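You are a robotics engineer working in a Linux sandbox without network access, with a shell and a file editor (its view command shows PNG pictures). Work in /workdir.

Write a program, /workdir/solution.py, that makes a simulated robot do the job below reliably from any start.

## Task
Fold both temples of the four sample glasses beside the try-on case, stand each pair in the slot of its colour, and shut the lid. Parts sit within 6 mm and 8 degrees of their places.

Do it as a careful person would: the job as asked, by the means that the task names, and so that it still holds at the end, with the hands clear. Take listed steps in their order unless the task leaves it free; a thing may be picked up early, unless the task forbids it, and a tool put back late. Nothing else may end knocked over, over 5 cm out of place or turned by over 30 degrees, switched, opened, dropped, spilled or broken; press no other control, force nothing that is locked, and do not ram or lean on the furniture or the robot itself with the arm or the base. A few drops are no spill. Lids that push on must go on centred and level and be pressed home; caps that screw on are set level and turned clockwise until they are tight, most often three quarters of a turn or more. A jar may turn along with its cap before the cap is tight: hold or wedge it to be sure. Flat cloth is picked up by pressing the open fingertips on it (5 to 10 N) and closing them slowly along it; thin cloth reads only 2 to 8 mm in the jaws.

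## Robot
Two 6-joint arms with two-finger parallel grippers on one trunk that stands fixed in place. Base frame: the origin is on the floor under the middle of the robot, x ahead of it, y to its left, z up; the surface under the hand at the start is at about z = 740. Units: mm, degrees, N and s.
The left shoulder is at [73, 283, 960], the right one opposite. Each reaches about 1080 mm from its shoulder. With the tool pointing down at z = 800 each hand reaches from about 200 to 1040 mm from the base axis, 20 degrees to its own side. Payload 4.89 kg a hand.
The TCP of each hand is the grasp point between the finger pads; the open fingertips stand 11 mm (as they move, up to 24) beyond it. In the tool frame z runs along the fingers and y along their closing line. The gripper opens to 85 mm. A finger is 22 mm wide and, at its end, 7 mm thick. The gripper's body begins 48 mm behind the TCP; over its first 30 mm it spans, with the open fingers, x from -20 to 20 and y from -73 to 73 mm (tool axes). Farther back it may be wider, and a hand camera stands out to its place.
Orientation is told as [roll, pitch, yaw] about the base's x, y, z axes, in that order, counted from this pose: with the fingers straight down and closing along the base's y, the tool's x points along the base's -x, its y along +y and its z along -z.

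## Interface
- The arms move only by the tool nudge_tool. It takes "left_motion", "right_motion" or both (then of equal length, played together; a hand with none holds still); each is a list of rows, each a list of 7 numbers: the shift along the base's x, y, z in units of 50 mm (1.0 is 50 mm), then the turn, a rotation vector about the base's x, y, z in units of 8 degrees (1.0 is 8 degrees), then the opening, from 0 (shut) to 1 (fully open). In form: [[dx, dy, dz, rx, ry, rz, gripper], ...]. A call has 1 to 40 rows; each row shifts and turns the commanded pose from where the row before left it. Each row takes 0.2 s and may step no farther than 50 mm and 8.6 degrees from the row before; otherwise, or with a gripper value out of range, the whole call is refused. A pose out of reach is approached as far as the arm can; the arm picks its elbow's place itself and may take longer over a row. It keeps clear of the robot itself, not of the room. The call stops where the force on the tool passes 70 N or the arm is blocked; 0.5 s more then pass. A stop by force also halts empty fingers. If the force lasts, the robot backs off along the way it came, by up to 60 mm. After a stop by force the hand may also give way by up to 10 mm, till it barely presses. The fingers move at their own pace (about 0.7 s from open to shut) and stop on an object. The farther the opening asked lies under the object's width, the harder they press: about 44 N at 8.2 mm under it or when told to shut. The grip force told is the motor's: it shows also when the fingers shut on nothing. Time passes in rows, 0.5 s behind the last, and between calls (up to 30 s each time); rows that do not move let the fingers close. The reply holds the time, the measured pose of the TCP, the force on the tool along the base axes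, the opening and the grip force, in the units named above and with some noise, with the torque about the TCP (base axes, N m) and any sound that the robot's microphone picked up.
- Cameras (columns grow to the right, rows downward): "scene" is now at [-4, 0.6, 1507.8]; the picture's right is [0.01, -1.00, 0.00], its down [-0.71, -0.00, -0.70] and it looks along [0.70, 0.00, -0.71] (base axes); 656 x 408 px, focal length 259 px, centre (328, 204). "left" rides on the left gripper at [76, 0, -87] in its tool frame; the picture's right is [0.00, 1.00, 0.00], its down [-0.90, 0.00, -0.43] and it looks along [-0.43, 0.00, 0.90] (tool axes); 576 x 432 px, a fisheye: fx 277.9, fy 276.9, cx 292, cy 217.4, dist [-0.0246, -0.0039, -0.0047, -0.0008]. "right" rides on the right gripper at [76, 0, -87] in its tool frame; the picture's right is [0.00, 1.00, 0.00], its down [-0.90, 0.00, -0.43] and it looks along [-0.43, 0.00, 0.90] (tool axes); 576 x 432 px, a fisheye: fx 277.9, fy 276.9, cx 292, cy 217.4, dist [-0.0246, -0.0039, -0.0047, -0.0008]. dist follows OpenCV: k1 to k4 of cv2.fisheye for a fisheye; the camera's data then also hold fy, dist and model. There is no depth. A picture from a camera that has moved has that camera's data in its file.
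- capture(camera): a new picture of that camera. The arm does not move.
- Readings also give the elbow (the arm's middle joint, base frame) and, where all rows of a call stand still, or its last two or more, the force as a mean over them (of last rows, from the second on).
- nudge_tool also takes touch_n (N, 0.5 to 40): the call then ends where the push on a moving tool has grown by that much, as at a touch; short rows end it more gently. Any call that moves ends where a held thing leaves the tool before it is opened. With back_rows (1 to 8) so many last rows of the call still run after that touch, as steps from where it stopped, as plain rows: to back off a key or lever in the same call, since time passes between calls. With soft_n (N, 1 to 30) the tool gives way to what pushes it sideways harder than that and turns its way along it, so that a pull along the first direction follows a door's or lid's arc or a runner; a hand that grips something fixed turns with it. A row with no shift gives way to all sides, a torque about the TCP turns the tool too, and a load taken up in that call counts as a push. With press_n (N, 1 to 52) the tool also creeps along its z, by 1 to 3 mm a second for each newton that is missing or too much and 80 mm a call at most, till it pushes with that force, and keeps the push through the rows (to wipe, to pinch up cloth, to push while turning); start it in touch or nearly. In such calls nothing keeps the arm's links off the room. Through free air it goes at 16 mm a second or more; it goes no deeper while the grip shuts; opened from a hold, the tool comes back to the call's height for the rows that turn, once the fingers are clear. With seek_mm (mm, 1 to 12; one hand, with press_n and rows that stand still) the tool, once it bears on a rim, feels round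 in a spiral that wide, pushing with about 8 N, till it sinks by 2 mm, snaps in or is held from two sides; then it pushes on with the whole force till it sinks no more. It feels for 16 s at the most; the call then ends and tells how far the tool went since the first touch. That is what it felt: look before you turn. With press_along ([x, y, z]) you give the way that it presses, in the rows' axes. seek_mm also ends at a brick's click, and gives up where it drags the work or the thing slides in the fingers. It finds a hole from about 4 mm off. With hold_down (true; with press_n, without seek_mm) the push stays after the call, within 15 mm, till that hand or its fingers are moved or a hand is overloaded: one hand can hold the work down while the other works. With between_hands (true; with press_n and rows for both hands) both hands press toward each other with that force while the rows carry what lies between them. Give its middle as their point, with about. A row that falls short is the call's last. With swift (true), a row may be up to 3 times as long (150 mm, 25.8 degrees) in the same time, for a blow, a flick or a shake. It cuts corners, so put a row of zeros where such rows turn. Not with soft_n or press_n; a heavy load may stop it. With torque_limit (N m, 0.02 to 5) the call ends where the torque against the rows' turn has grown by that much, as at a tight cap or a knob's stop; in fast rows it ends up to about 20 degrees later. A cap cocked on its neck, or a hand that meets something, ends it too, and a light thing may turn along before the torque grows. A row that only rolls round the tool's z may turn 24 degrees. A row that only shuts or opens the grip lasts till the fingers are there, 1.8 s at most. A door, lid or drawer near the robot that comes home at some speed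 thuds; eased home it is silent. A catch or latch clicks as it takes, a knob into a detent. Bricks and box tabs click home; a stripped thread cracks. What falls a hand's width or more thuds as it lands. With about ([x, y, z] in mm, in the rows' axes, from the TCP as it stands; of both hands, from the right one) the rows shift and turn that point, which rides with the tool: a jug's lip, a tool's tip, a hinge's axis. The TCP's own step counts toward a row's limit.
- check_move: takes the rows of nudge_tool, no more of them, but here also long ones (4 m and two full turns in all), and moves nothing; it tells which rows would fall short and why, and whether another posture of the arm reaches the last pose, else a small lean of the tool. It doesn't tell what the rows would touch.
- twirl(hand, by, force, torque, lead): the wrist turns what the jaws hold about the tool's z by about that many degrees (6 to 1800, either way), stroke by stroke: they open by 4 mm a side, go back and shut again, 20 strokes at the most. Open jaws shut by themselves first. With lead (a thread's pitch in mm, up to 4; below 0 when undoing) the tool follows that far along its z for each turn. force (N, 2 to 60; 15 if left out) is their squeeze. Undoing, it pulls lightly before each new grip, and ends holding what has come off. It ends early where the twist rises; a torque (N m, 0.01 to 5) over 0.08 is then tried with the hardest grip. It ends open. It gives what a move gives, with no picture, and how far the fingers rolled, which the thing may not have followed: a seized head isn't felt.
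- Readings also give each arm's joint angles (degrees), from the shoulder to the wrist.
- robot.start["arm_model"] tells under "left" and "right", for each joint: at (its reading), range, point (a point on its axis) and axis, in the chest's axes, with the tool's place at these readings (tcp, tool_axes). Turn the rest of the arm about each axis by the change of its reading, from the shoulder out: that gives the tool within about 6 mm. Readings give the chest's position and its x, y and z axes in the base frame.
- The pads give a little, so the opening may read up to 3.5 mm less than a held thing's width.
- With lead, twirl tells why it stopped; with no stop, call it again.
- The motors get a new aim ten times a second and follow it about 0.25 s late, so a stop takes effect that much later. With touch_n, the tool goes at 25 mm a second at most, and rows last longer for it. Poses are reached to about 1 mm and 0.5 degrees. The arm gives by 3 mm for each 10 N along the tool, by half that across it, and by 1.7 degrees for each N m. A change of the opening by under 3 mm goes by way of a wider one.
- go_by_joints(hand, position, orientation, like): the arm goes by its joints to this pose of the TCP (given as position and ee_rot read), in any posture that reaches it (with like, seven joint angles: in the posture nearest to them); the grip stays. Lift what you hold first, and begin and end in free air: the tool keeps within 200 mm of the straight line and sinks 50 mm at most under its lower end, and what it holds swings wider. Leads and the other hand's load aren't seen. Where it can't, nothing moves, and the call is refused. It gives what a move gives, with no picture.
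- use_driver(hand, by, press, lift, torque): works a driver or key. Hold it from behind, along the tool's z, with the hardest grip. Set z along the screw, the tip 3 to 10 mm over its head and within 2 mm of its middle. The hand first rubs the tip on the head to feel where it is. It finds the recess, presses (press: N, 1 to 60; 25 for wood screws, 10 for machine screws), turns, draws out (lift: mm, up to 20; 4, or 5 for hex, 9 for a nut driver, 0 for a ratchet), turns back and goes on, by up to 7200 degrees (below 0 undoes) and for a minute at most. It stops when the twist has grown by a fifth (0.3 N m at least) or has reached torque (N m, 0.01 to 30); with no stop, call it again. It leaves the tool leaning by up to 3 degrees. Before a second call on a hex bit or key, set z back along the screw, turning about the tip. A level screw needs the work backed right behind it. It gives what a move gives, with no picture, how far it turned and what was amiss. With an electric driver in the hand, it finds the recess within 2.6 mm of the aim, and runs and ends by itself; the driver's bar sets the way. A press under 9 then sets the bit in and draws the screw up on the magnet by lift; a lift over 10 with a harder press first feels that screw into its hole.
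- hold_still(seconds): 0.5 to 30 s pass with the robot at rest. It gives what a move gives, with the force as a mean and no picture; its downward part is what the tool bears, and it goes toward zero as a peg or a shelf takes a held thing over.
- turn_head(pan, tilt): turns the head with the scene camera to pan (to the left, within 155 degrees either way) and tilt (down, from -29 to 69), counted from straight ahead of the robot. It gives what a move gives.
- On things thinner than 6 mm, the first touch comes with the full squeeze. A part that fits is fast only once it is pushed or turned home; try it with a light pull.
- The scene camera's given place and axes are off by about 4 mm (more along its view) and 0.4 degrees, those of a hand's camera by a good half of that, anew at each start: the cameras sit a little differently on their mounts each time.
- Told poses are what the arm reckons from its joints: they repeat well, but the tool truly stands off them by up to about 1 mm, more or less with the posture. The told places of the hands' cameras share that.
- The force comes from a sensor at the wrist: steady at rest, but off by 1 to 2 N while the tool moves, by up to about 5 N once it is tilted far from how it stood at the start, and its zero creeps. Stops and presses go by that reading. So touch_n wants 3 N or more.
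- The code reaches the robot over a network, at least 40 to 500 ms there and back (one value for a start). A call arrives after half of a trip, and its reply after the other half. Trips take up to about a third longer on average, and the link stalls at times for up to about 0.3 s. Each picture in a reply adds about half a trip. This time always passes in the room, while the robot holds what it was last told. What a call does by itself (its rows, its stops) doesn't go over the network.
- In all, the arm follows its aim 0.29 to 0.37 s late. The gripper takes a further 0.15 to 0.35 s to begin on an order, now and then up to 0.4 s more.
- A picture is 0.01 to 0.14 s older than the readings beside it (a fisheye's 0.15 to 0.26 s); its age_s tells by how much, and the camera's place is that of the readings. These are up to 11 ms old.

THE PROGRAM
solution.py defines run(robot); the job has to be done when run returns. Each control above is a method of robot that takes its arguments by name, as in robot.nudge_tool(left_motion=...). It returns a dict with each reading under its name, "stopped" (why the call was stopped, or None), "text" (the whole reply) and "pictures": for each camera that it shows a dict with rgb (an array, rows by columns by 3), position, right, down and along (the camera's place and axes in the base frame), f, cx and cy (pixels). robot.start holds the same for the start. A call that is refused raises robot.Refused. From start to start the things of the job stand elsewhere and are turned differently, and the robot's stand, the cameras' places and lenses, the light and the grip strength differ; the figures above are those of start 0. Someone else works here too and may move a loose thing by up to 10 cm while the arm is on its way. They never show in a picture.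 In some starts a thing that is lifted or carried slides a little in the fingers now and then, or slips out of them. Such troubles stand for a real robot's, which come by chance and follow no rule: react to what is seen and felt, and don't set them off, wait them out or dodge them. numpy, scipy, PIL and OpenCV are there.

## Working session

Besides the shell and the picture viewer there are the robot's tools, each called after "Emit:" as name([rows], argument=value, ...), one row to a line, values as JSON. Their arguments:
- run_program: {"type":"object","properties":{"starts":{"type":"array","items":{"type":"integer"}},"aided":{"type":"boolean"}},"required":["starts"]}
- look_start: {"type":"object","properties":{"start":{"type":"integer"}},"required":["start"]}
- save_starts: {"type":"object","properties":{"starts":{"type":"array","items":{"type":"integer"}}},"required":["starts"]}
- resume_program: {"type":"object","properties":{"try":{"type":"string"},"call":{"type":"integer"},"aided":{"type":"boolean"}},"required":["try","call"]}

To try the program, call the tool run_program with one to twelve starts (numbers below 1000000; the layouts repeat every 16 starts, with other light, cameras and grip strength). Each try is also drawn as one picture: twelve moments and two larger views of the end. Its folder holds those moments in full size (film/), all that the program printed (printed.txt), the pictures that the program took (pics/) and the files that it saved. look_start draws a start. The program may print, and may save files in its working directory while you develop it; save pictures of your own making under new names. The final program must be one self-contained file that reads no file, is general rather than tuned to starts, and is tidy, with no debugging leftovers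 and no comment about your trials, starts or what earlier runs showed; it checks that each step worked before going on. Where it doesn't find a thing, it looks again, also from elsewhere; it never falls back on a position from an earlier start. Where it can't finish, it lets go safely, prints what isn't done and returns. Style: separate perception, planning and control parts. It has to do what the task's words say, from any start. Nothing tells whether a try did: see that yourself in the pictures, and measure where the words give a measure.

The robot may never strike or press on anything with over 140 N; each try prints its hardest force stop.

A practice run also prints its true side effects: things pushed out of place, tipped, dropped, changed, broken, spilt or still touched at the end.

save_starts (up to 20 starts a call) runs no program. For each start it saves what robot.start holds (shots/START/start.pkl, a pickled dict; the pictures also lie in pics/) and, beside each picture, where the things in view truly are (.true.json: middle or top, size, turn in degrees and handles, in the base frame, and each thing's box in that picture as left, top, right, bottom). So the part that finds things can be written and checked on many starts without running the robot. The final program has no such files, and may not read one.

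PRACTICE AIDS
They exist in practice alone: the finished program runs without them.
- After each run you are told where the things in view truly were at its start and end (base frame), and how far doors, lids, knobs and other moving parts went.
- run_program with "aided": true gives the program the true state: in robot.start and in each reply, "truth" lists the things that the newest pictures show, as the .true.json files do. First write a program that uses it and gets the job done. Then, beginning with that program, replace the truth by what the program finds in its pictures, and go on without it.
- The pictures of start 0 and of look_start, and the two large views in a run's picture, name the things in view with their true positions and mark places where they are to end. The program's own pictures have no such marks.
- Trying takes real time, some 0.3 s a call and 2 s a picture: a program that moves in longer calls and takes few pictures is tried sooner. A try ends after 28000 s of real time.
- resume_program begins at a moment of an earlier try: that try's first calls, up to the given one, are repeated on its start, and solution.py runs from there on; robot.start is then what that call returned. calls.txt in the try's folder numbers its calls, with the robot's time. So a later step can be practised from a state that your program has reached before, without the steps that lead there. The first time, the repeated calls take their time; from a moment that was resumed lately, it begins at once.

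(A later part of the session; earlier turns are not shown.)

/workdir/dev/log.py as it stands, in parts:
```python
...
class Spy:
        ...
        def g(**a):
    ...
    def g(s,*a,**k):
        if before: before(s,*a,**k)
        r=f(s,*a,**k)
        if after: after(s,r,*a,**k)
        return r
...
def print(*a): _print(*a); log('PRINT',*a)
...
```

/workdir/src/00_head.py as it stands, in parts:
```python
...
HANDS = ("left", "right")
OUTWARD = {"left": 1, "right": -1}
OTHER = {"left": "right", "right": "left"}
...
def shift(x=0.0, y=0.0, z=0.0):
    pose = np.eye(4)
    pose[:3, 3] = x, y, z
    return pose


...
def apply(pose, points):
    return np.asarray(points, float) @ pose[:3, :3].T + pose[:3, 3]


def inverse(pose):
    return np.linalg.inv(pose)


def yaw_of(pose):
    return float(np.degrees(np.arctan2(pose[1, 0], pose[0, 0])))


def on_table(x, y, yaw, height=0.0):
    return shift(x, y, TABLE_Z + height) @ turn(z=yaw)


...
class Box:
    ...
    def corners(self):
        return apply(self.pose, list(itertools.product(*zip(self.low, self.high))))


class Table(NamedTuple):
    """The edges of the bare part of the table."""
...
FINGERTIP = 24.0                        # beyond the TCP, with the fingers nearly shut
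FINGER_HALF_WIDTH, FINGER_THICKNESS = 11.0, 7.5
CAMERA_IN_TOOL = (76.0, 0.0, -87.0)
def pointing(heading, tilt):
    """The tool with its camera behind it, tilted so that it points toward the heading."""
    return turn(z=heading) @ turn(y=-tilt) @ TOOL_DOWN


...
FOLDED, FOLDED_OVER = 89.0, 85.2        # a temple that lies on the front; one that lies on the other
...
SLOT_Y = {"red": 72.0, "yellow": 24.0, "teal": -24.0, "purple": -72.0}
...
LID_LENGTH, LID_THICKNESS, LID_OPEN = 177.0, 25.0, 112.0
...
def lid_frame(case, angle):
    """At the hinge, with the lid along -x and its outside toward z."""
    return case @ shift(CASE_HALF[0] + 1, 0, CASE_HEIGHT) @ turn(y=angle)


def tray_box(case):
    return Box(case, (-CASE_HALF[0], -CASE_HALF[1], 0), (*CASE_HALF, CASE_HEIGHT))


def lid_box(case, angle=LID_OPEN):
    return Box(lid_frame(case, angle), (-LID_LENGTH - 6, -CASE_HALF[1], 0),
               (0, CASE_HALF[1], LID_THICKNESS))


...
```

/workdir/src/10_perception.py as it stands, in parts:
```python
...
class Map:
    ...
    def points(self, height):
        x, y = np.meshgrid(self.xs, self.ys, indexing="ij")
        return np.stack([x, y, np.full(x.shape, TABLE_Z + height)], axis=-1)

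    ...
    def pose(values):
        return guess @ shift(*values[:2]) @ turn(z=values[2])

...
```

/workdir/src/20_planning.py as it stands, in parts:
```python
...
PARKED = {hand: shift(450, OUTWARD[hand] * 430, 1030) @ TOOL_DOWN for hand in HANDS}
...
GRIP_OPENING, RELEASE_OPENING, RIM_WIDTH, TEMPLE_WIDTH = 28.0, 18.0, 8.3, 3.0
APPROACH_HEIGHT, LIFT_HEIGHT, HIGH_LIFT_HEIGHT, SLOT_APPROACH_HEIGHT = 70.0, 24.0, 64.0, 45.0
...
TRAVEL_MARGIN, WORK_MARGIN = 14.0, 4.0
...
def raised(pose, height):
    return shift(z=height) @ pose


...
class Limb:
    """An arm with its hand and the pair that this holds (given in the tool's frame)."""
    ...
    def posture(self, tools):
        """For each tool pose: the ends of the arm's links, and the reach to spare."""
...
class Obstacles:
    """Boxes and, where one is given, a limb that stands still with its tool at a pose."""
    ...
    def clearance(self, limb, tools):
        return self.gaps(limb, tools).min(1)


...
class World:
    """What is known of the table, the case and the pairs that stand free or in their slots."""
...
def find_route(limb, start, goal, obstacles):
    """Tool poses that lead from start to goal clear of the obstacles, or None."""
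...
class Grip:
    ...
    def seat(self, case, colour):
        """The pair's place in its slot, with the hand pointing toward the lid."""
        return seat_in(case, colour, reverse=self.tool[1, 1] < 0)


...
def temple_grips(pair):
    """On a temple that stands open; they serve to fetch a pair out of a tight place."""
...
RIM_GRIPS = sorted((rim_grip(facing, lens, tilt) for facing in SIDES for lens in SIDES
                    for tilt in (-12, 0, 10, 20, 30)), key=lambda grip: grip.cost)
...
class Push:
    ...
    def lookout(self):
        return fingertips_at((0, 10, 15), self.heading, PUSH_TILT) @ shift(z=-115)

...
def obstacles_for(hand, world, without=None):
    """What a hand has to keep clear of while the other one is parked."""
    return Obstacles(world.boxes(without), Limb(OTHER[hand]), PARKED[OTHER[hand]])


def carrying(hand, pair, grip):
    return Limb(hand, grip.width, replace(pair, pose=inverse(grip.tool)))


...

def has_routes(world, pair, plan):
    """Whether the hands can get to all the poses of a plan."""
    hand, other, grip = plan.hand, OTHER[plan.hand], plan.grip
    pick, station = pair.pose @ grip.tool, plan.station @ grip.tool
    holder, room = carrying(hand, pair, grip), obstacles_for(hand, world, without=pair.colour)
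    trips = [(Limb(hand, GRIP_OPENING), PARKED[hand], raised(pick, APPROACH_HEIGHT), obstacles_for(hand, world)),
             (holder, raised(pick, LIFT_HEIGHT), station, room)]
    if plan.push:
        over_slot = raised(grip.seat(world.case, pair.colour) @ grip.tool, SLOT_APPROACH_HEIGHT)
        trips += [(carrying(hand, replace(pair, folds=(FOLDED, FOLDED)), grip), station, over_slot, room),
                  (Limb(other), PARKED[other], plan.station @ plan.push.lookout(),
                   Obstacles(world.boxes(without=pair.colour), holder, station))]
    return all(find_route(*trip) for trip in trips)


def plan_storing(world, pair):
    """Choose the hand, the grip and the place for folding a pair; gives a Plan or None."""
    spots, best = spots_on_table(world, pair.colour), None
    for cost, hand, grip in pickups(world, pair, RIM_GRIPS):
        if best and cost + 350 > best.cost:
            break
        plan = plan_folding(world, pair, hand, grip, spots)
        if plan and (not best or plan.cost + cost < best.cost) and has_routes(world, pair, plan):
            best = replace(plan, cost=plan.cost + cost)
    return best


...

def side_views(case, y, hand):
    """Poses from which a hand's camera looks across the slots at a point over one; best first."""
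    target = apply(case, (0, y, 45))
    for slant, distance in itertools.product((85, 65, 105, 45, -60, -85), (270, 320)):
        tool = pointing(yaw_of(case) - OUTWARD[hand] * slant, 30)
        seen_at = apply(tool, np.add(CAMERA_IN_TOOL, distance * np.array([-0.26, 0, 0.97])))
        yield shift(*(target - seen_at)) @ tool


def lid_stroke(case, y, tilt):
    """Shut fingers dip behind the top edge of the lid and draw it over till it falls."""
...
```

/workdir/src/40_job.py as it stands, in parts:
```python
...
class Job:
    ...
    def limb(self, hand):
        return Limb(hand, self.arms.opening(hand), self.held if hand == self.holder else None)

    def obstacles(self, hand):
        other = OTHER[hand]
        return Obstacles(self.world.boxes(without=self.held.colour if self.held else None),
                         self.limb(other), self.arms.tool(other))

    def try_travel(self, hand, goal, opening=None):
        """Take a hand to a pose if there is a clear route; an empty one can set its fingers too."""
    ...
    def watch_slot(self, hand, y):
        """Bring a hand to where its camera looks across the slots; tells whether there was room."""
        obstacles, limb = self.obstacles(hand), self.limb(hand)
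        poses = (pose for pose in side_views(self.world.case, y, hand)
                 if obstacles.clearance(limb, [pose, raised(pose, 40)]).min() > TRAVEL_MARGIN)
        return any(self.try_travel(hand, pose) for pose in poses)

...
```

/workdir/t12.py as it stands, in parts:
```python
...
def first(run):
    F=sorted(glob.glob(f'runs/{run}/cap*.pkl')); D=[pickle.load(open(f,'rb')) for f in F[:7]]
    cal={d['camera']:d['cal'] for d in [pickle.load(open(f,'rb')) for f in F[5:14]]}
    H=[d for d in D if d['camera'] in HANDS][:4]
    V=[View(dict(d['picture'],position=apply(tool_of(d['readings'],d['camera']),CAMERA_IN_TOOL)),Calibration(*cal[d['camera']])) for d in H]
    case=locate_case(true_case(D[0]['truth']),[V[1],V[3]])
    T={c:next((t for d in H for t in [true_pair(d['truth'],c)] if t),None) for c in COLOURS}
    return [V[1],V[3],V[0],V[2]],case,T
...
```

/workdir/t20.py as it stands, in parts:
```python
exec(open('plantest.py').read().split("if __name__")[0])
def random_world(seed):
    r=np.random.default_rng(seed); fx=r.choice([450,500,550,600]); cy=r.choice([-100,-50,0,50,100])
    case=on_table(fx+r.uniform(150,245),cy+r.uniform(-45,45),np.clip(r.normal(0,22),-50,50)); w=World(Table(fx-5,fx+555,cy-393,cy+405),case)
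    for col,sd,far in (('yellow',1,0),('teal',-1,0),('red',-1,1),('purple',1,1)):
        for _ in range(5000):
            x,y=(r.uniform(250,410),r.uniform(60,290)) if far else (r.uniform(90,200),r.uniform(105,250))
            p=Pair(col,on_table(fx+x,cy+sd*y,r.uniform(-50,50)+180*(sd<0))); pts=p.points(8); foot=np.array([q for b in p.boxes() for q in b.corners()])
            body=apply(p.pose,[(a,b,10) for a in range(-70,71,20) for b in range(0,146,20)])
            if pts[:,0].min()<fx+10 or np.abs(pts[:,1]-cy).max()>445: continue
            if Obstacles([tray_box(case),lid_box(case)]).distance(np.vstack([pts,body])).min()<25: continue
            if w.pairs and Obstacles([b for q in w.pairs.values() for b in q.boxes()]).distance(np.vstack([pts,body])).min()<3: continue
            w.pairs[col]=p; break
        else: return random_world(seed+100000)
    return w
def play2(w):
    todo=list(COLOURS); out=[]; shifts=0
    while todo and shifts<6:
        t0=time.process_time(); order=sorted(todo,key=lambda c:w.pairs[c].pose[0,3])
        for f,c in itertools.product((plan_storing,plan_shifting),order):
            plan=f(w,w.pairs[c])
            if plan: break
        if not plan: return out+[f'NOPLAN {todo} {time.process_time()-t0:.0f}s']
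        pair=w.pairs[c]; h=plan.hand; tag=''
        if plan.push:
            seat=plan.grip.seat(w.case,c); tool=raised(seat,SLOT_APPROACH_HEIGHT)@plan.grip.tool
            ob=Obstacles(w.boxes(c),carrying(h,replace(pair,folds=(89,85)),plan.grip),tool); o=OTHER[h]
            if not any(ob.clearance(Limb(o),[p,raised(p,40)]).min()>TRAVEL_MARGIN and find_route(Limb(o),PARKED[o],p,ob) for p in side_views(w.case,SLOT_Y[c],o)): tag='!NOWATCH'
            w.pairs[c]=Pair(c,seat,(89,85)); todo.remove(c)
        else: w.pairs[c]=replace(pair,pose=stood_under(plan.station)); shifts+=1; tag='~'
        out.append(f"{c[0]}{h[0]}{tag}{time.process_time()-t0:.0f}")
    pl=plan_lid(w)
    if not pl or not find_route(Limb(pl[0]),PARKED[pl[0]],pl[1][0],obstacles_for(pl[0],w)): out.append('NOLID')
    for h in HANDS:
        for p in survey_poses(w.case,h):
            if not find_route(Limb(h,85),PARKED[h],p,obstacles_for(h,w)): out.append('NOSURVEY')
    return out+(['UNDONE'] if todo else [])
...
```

```bash
cd /workdir && cat > t21.py <<'EOF'
exec(open('t20.py').read().split("if __name__")[0])
img=np.full((2*330,6*230,3),255,np.uint8)
for k,(s,c) in enumerate(((30,'red'),(32,'purple'),(72,'red'),(73,'purple'),(77,'red'),(80,'red'),(100,'red'),(154,'red'),(169,'purple'),(170,'purple'),(192,'red'))):
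    w=random_world(s); p=w.pairs[c]; w.pairs={c:p}
    best=[]
    for h in HANDS:
        ob=obstacles_for(h,w,c); L=Limb(h,GRIP_OPENING); G=RIM_GRIPS+temple_grips(p)
        ways=[np.array([raised(p.pose@g.tool,z) for z in (0,35,70)]) for g in G]
        cl=np.array([ob.clearance(L,x).min() for x in ways]); re_=np.array([L.posture(x)[1].min() for x in ways])
        best.append(f"{h[0]} best {cl.max():.0f} reach {re_.max():.0f}")
    print(s,c,p.pose[:2,3].round(),round(yaw_of(p.pose)),'rel case',apply(inverse(w.case),p.pose[:3,3])[:2].round(),'back',w.table.back,*best)
    ox,oy=(k%6)*230,(k//6)*330
    def px(q): return (int(ox+115-(q[1]-w.case[1,3])*0.3),int(oy+300-(q[0]-w.table.front)*0.3))
    for b,colr in ((tray_box(w.case),(0,0,0)),(lid_box(w.case),(120,120,120))):
        cv2.polylines(img,[cv2.convexHull(np.array([px(q) for q in b.corners()]))],True,colr)
    for q in p.points(4): cv2.circle(img,px(q),0,(0,0,255))
    cv2.line(img,px((w.table.back,w.case[1,3]+350)),px((w.table.back,w.case[1,3]-350)),(255,0,0)); cv2.putText(img,str(s),(ox+5,oy+120),0,0.5,(0,0,0))
cv2.imwrite('o.png',np.vstack([img[100:310],img[430:640]]))
EOF
python3 t21.py
```

```text
Traceback (most recent call last):
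  File "/workdir/t21.py", line 1, in <module>
    exec(open('t20.py').read().split("if __name__")[0])
    ~~~~^^^^^^^^^^^^^^^^^^^^^^^^^^^^^^^^^^^^^^^^^^^^^^^
  File "<string>", line 1
    exec(open('plantest.py').read().split("
                                          ^
SyntaxError: unterminated string literal (detected at line 1)
```

View /workdir/o.png

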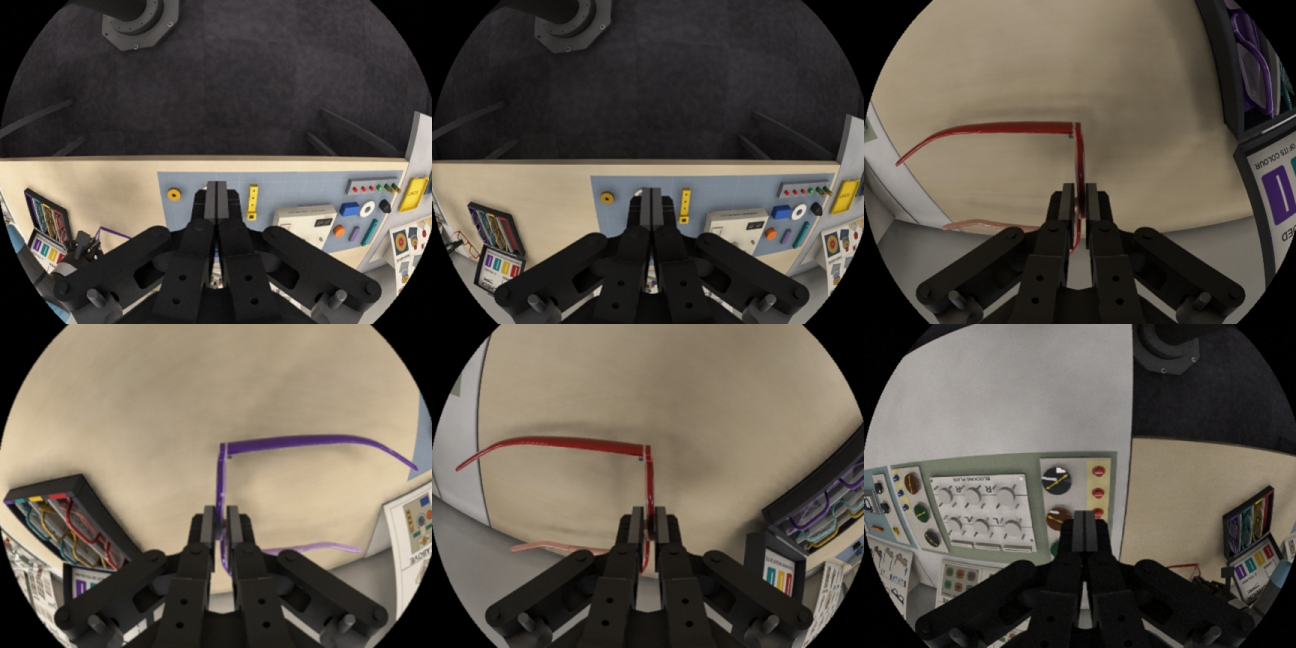

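```bash
cd /workdir && sed -i "1s/.*/exec(open('t20.py').read().rsplit('if __name__',1)[0])/" t21.py && python3 t21.py
```

```text
30 red [ 841. -146.] -170 rel case [205. -43.] back 1005 l best -32 reach 41 r best 8 reach 166
32 purple [1004.   -3.] -43 rel case [220.  55.] back 1155 l best -22 reach 21 r best -43 reach -39
72 red [969.  21.] -145 rel case [207.  88.] back 1155 l best -36 reach 7 r best -26 reach 53
73 purple [1009.   71.] -6 rel case [239.  65.] back 1155 l best -0 reach 53 r best -52 reach -37
77 red [813. -47.] -142 rel case [174.  33.] back 1005 l best -12 reach 106 r best 2 reach 157
80 red [985. -79.] -169 rel case [248.  25.] back 1155 l best -49 reach -31 r best 8 reach 81
100 red [1007.  -25.] -167 rel case [ 174. -146.] back 1155 l best -24 reach -24 r best -4 reach 40
154 red [ 869. -114.] -138 rel case [179.  13.] back 1055 l best -44 reach 16 r best 2 reach 132
169 purple [1006.  161.] -24 rel case [233.  79.] back 1155 l best 0 reach 84 r best -108 reach -108
170 purple [1003.  307.] -5 rel case [276.  21.] back 1155 l best 8 reach 119 r best -178 reach -178
192 red [1007.  -82.] 170 rel case [215.  38.] back 1155 l best -41 reach -18 r best -9 reach 54
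```

View /workdir/o.png

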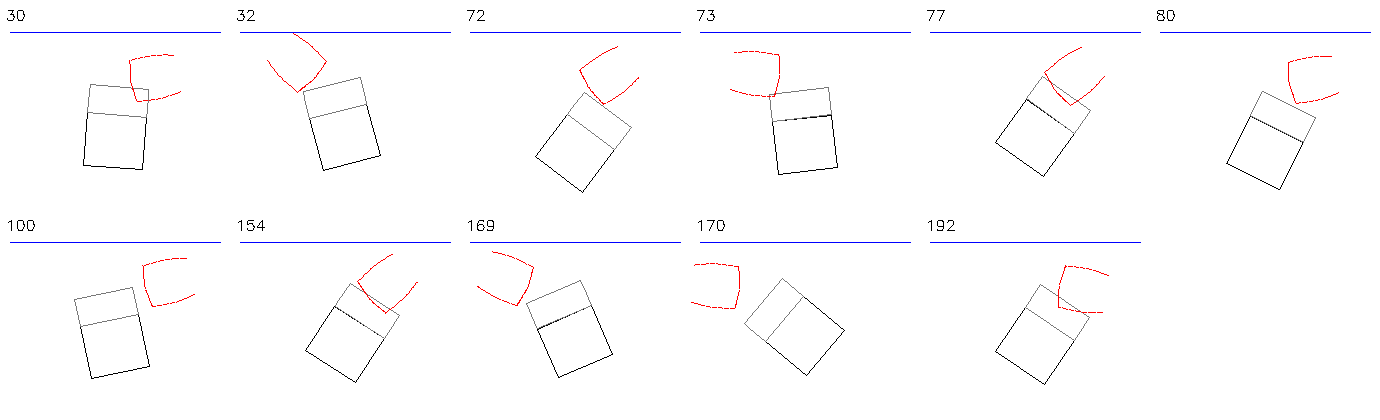

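```bash
cd /workdir && python3 - <<'EOF'
def sub(f,a,b):
    s=open(f).read(); assert s.count(a)==1,(f,a,s.count(a)); open(f,'w').write(s.replace(a,b))
def between(f,a,b,new):
    s=open(f).read(); i=s.index(a); j=s.index(b,i) if b else len(s); open(f,'w').write(s[:i]+new+s[j:])
f='src/20_planning.py'
between(f,"def side_views(",None,'''def lid_stroke(case, y, tilt, swing):
    """Shut fingers dip behind the top edge of the lid and draw it over till it falls."""
    def hooked(angle, gap=0.0):
        edge = apply(lid_frame(case, angle), (-LID_LENGTH, y, LID_THICKNESS))
        return (shift(*edge) @ pointing(yaw_of(case) + swing, tilt)
                @ shift(-FINGER_HALF_WIDTH - gap, 0, 16 - FINGERTIP))

    behind = hooked(LID_OPEN, gap=14 + abs(swing) / 6)
    return [raised(behind, 45), behind] + [hooked(angle) for angle in np.arange(LID_OPEN, 44, -4)]


def plan_lid(world):
    """The hand and the stroke that shut the lid, or None; a far lid takes a more slanted hand."""
    hands = sorted(HANDS, key=lambda hand: -OUTWARD[hand] * world.case[1, 3])
    slants = [(10, 0), (20, 0), (30, 0), (40, 0), (40, 25), (40, -25), (48, 30), (48, -30)]
    for (tilt, swing), hand, y in itertools.product(slants, hands, (45, -45, 80, -80)):
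        stroke = lid_stroke(world.case, OUTWARD[hand] * y, tilt, swing)
        if Obstacles(world.room()).clearance(Limb(hand), stroke).min() > TRAVEL_MARGIN:
            return hand, stroke
    return None
''')
between(f,"def has_routes(","def plan_storing",'''def side_views(case, y, limb, obstacles):
    """Free poses from which a hand's camera looks across the slots at a point over one; best first."""
    target = apply(case, (0, y, 45))
    for slant, distance in itertools.product((85, 65, 105, 45, -60, -85), (270, 320)):
        tool = pointing(yaw_of(case) - OUTWARD[limb.hand] * slant, 30)
        seen_at = apply(tool, np.add(CAMERA_IN_TOOL, distance * np.array([-0.26, 0, 0.97])))
        pose = shift(*(target - seen_at)) @ tool
        if obstacles.clearance(limb, [pose, raised(pose, 40)]).min() > TRAVEL_MARGIN:
            yield pose


def has_routes(world, pair, plan):
    """Whether the hands can get to all the poses of a plan."""
    hand, other, grip = plan.hand, OTHER[plan.hand], plan.grip
    pick, station = pair.pose @ grip.tool, plan.station @ grip.tool
    holder, room = carrying(hand, pair, grip), obstacles_for(hand, world, without=pair.colour)
    trips = [(Limb(hand, GRIP_OPENING), PARKED[hand], raised(pick, APPROACH_HEIGHT), obstacles_for(hand, world)),
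             (holder, raised(pick, LIFT_HEIGHT), station, room)]
    if plan.push:
        helper, boxes = Limb(other), world.boxes(without=pair.colour)
        folded = carrying(hand, replace(pair, folds=(FOLDED, FOLDED)), grip)
        over_slot = raised(grip.seat(world.case, pair.colour) @ grip.tool, SLOT_APPROACH_HEIGHT)
        if not list(side_views(world.case, SLOT_Y[pair.colour], helper, Obstacles(boxes, folded, over_slot))):
            return False
        trips += [(folded, station, over_slot, room),
                  (helper, PARKED[other], plan.station @ plan.push.lookout(), Obstacles(boxes, holder, station))]
    return all(find_route(*trip) for trip in trips)


''')
f='src/40_job.py'
between(f,"        obstacles, limb = self.obstacles(hand), self.limb(hand)\n","        return any(self.try_travel(hand, pose)",'''        poses = side_views(self.world.case, y, self.limb(hand), self.obstacles(hand))
''')
sub('t20.py',"if not any(ob.clearance(Limb(o),[p,raised(p,40)]).min()>TRAVEL_MARGIN and find_route(Limb(o),PARKED[o],p,ob) for p in side_views(w.case,SLOT_Y[c],o))","if not any(find_route(Limb(o),PARKED[o],p,ob) for p in side_views(w.case,SLOT_Y[c],Limb(o),ob))")
sub('t20.py',"if pts[:,0].min()<fx+10","if fx+x>945 or pts[:,0].min()<fx+10")
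EOF
cat > t22.py <<'EOF'
exec(open('t20.py').read().rsplit('if __name__',1)[0])
for s in (2,7,140,143,170,173):
    w=random_world(s); print(s,int(w.table.front+5),w.case[:2,3].round(),round(yaw_of(w.case)),*play2(w),flush=True)
for y in (-100,0,50):
  for yaw in (-40,-20,0,20,40):
    for x in range(780,900,5):
        w=World(Table(595,1155,y-395,y+405),on_table(x,y,yaw))
        if not plan_lid(w): break
    print(x-5,end=' ')
  print()
EOF
python3 t22.py; grep -n "nudge\|capture" runs/024_start35/calls.txt | tail -22 | tr '\n' ';'; tail -12 runs/024_start35/log.txt | cut -c1-140
```

```text
2 600 [778. -22.] -50 tl2 yl1 pl2 rr~4 rl2
7 600 [835.  75.] -20 yl4 tr1 rr2 pl5
140 550 [759.  69.] 50 tr1 yl7 rr1 pl~6 pr3
143 600 [843.   1.] 11 tr1 yl1 rr4 pl2
170 600 [841.  82.] 50 tr1 rr2 yl~3 yr1 NOPLAN ['purple'] 12s
173 600 [ 798. -120.] -39 tl2 yl1 pl1 rr~4 rl1
890 890 875 865 890 
890 890 845 890 890 
890 885 860 890 890 
264:264 515.0 s nudge_tool;265:265 517.3 s nudge_tool;266:266 517.5 s capture;267:267 517.9 s capture;268:268 520.4 s nudge_tool;270:270 523.5 s nudge_tool;271:271 526.0 s nudge_tool;273:273 529.1 s nudge_tool;275:275 533.6 s nudge_tool;276:276 533.9 s capture;278:278 538.5 s nudge_tool;280:280 542.2 s nudge_tool;281:281 542.5 s capture;283:283 546.6 s nudge_tool;285:285 551.1 s nudge_tool;286:286 562.3 s nudge_tool;287:287 565.4 s nudge_tool;288:288 565.6 s capture;289:289 573.0 s nudge_tool;290:290 577.0 s nudge_tool;291:291 580.3 s nudge_tool;293:293 584.4 s nudge_tool;[502s c256] release [793.2, -92.0, 743.7] yaw -20.2 lean 0.4 folds [85.1, 89.3]
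[506s c259] incase purple 1 1 [-0.7, -73.7, 3.7, -0.1, -0.4, 0.4] 0.94 True | true [-1.8, -0.9, 1.0, 0.1, 0.4, 0.6] (85.2, 89.0) 0.1s
[506s c259] STORED [('purple', [-2.7, -74.4, 4.7, 0.0, 0.0, 0.9])]
[517s c267] case [817.8, -22.4] -20.0 | true d [1.0, 0.7] dyaw -0.0
[542s c281] incase red 1 2 [-0.3, 73.7, 4.3, 0.3, 0.4, -179.3] 0.96 True | true [1.0, -0.7, 0.4, 0.2, -0.2, -0.3] (89.0, 85.2) 0.1s
[542s c281] incase teal 1 2 [1.1, -27.4, 4.9, -0.1, -0.3, -0.3] 0.97 True | true [-0.6, 0.3, -0.2, 0.1, 0.3, 0.2] (85.2, 89.0) 0.1s
[542s c281] incase yellow 1 2 [1.6, 28.4, 4.6, 0.3, 0.4, -179.7] 0.96 True | true [0.7, 1.1, 0.1, 0.2, -0.2, 0.0] (89.0, 85.2) 0.1s
[542s c281] incase purple 1 2 [-0.9, -72.1, 3.7, -0.1, -0.4, -0.1] 0.96 True | true [-0.9, -1.5, 1.0, 0.1, 0.4, 1.0] (85.2, 89.0) 0.1s
[562s c286]    . right [786.0, -95.6, 927.1] F [0.0, -1.3, 2.0] o 0.0  : click
[577s c290]    . right [771.4, -5.8, 817.1] F [0.4, -0.1, 1.1] o 0.0 TOUCH row 16  
[584s c293] PRINT All four pairs are stored and the lid is shut.
[584s c293] END {'red', 'teal', 'yellow', 'purple'} True cpu 53
```

```bash
cd /workdir && cat build.sh && wc -l src/*.py
```

```text
#!/bin/bash
cd /workdir; cat src/*.py > solution.py
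[ "$1" = dev ] && cat dev/log.py >> solution.py
[ -n "$2" ] && cat "$2" >> solution.py
python3 -m py_compile solution.py && wc -l solution.py
  232 src/00_head.py
  460 src/10_perception.py
  493 src/20_planning.py
   86 src/30_control.py
  394 src/40_job.py
 1665 total
```

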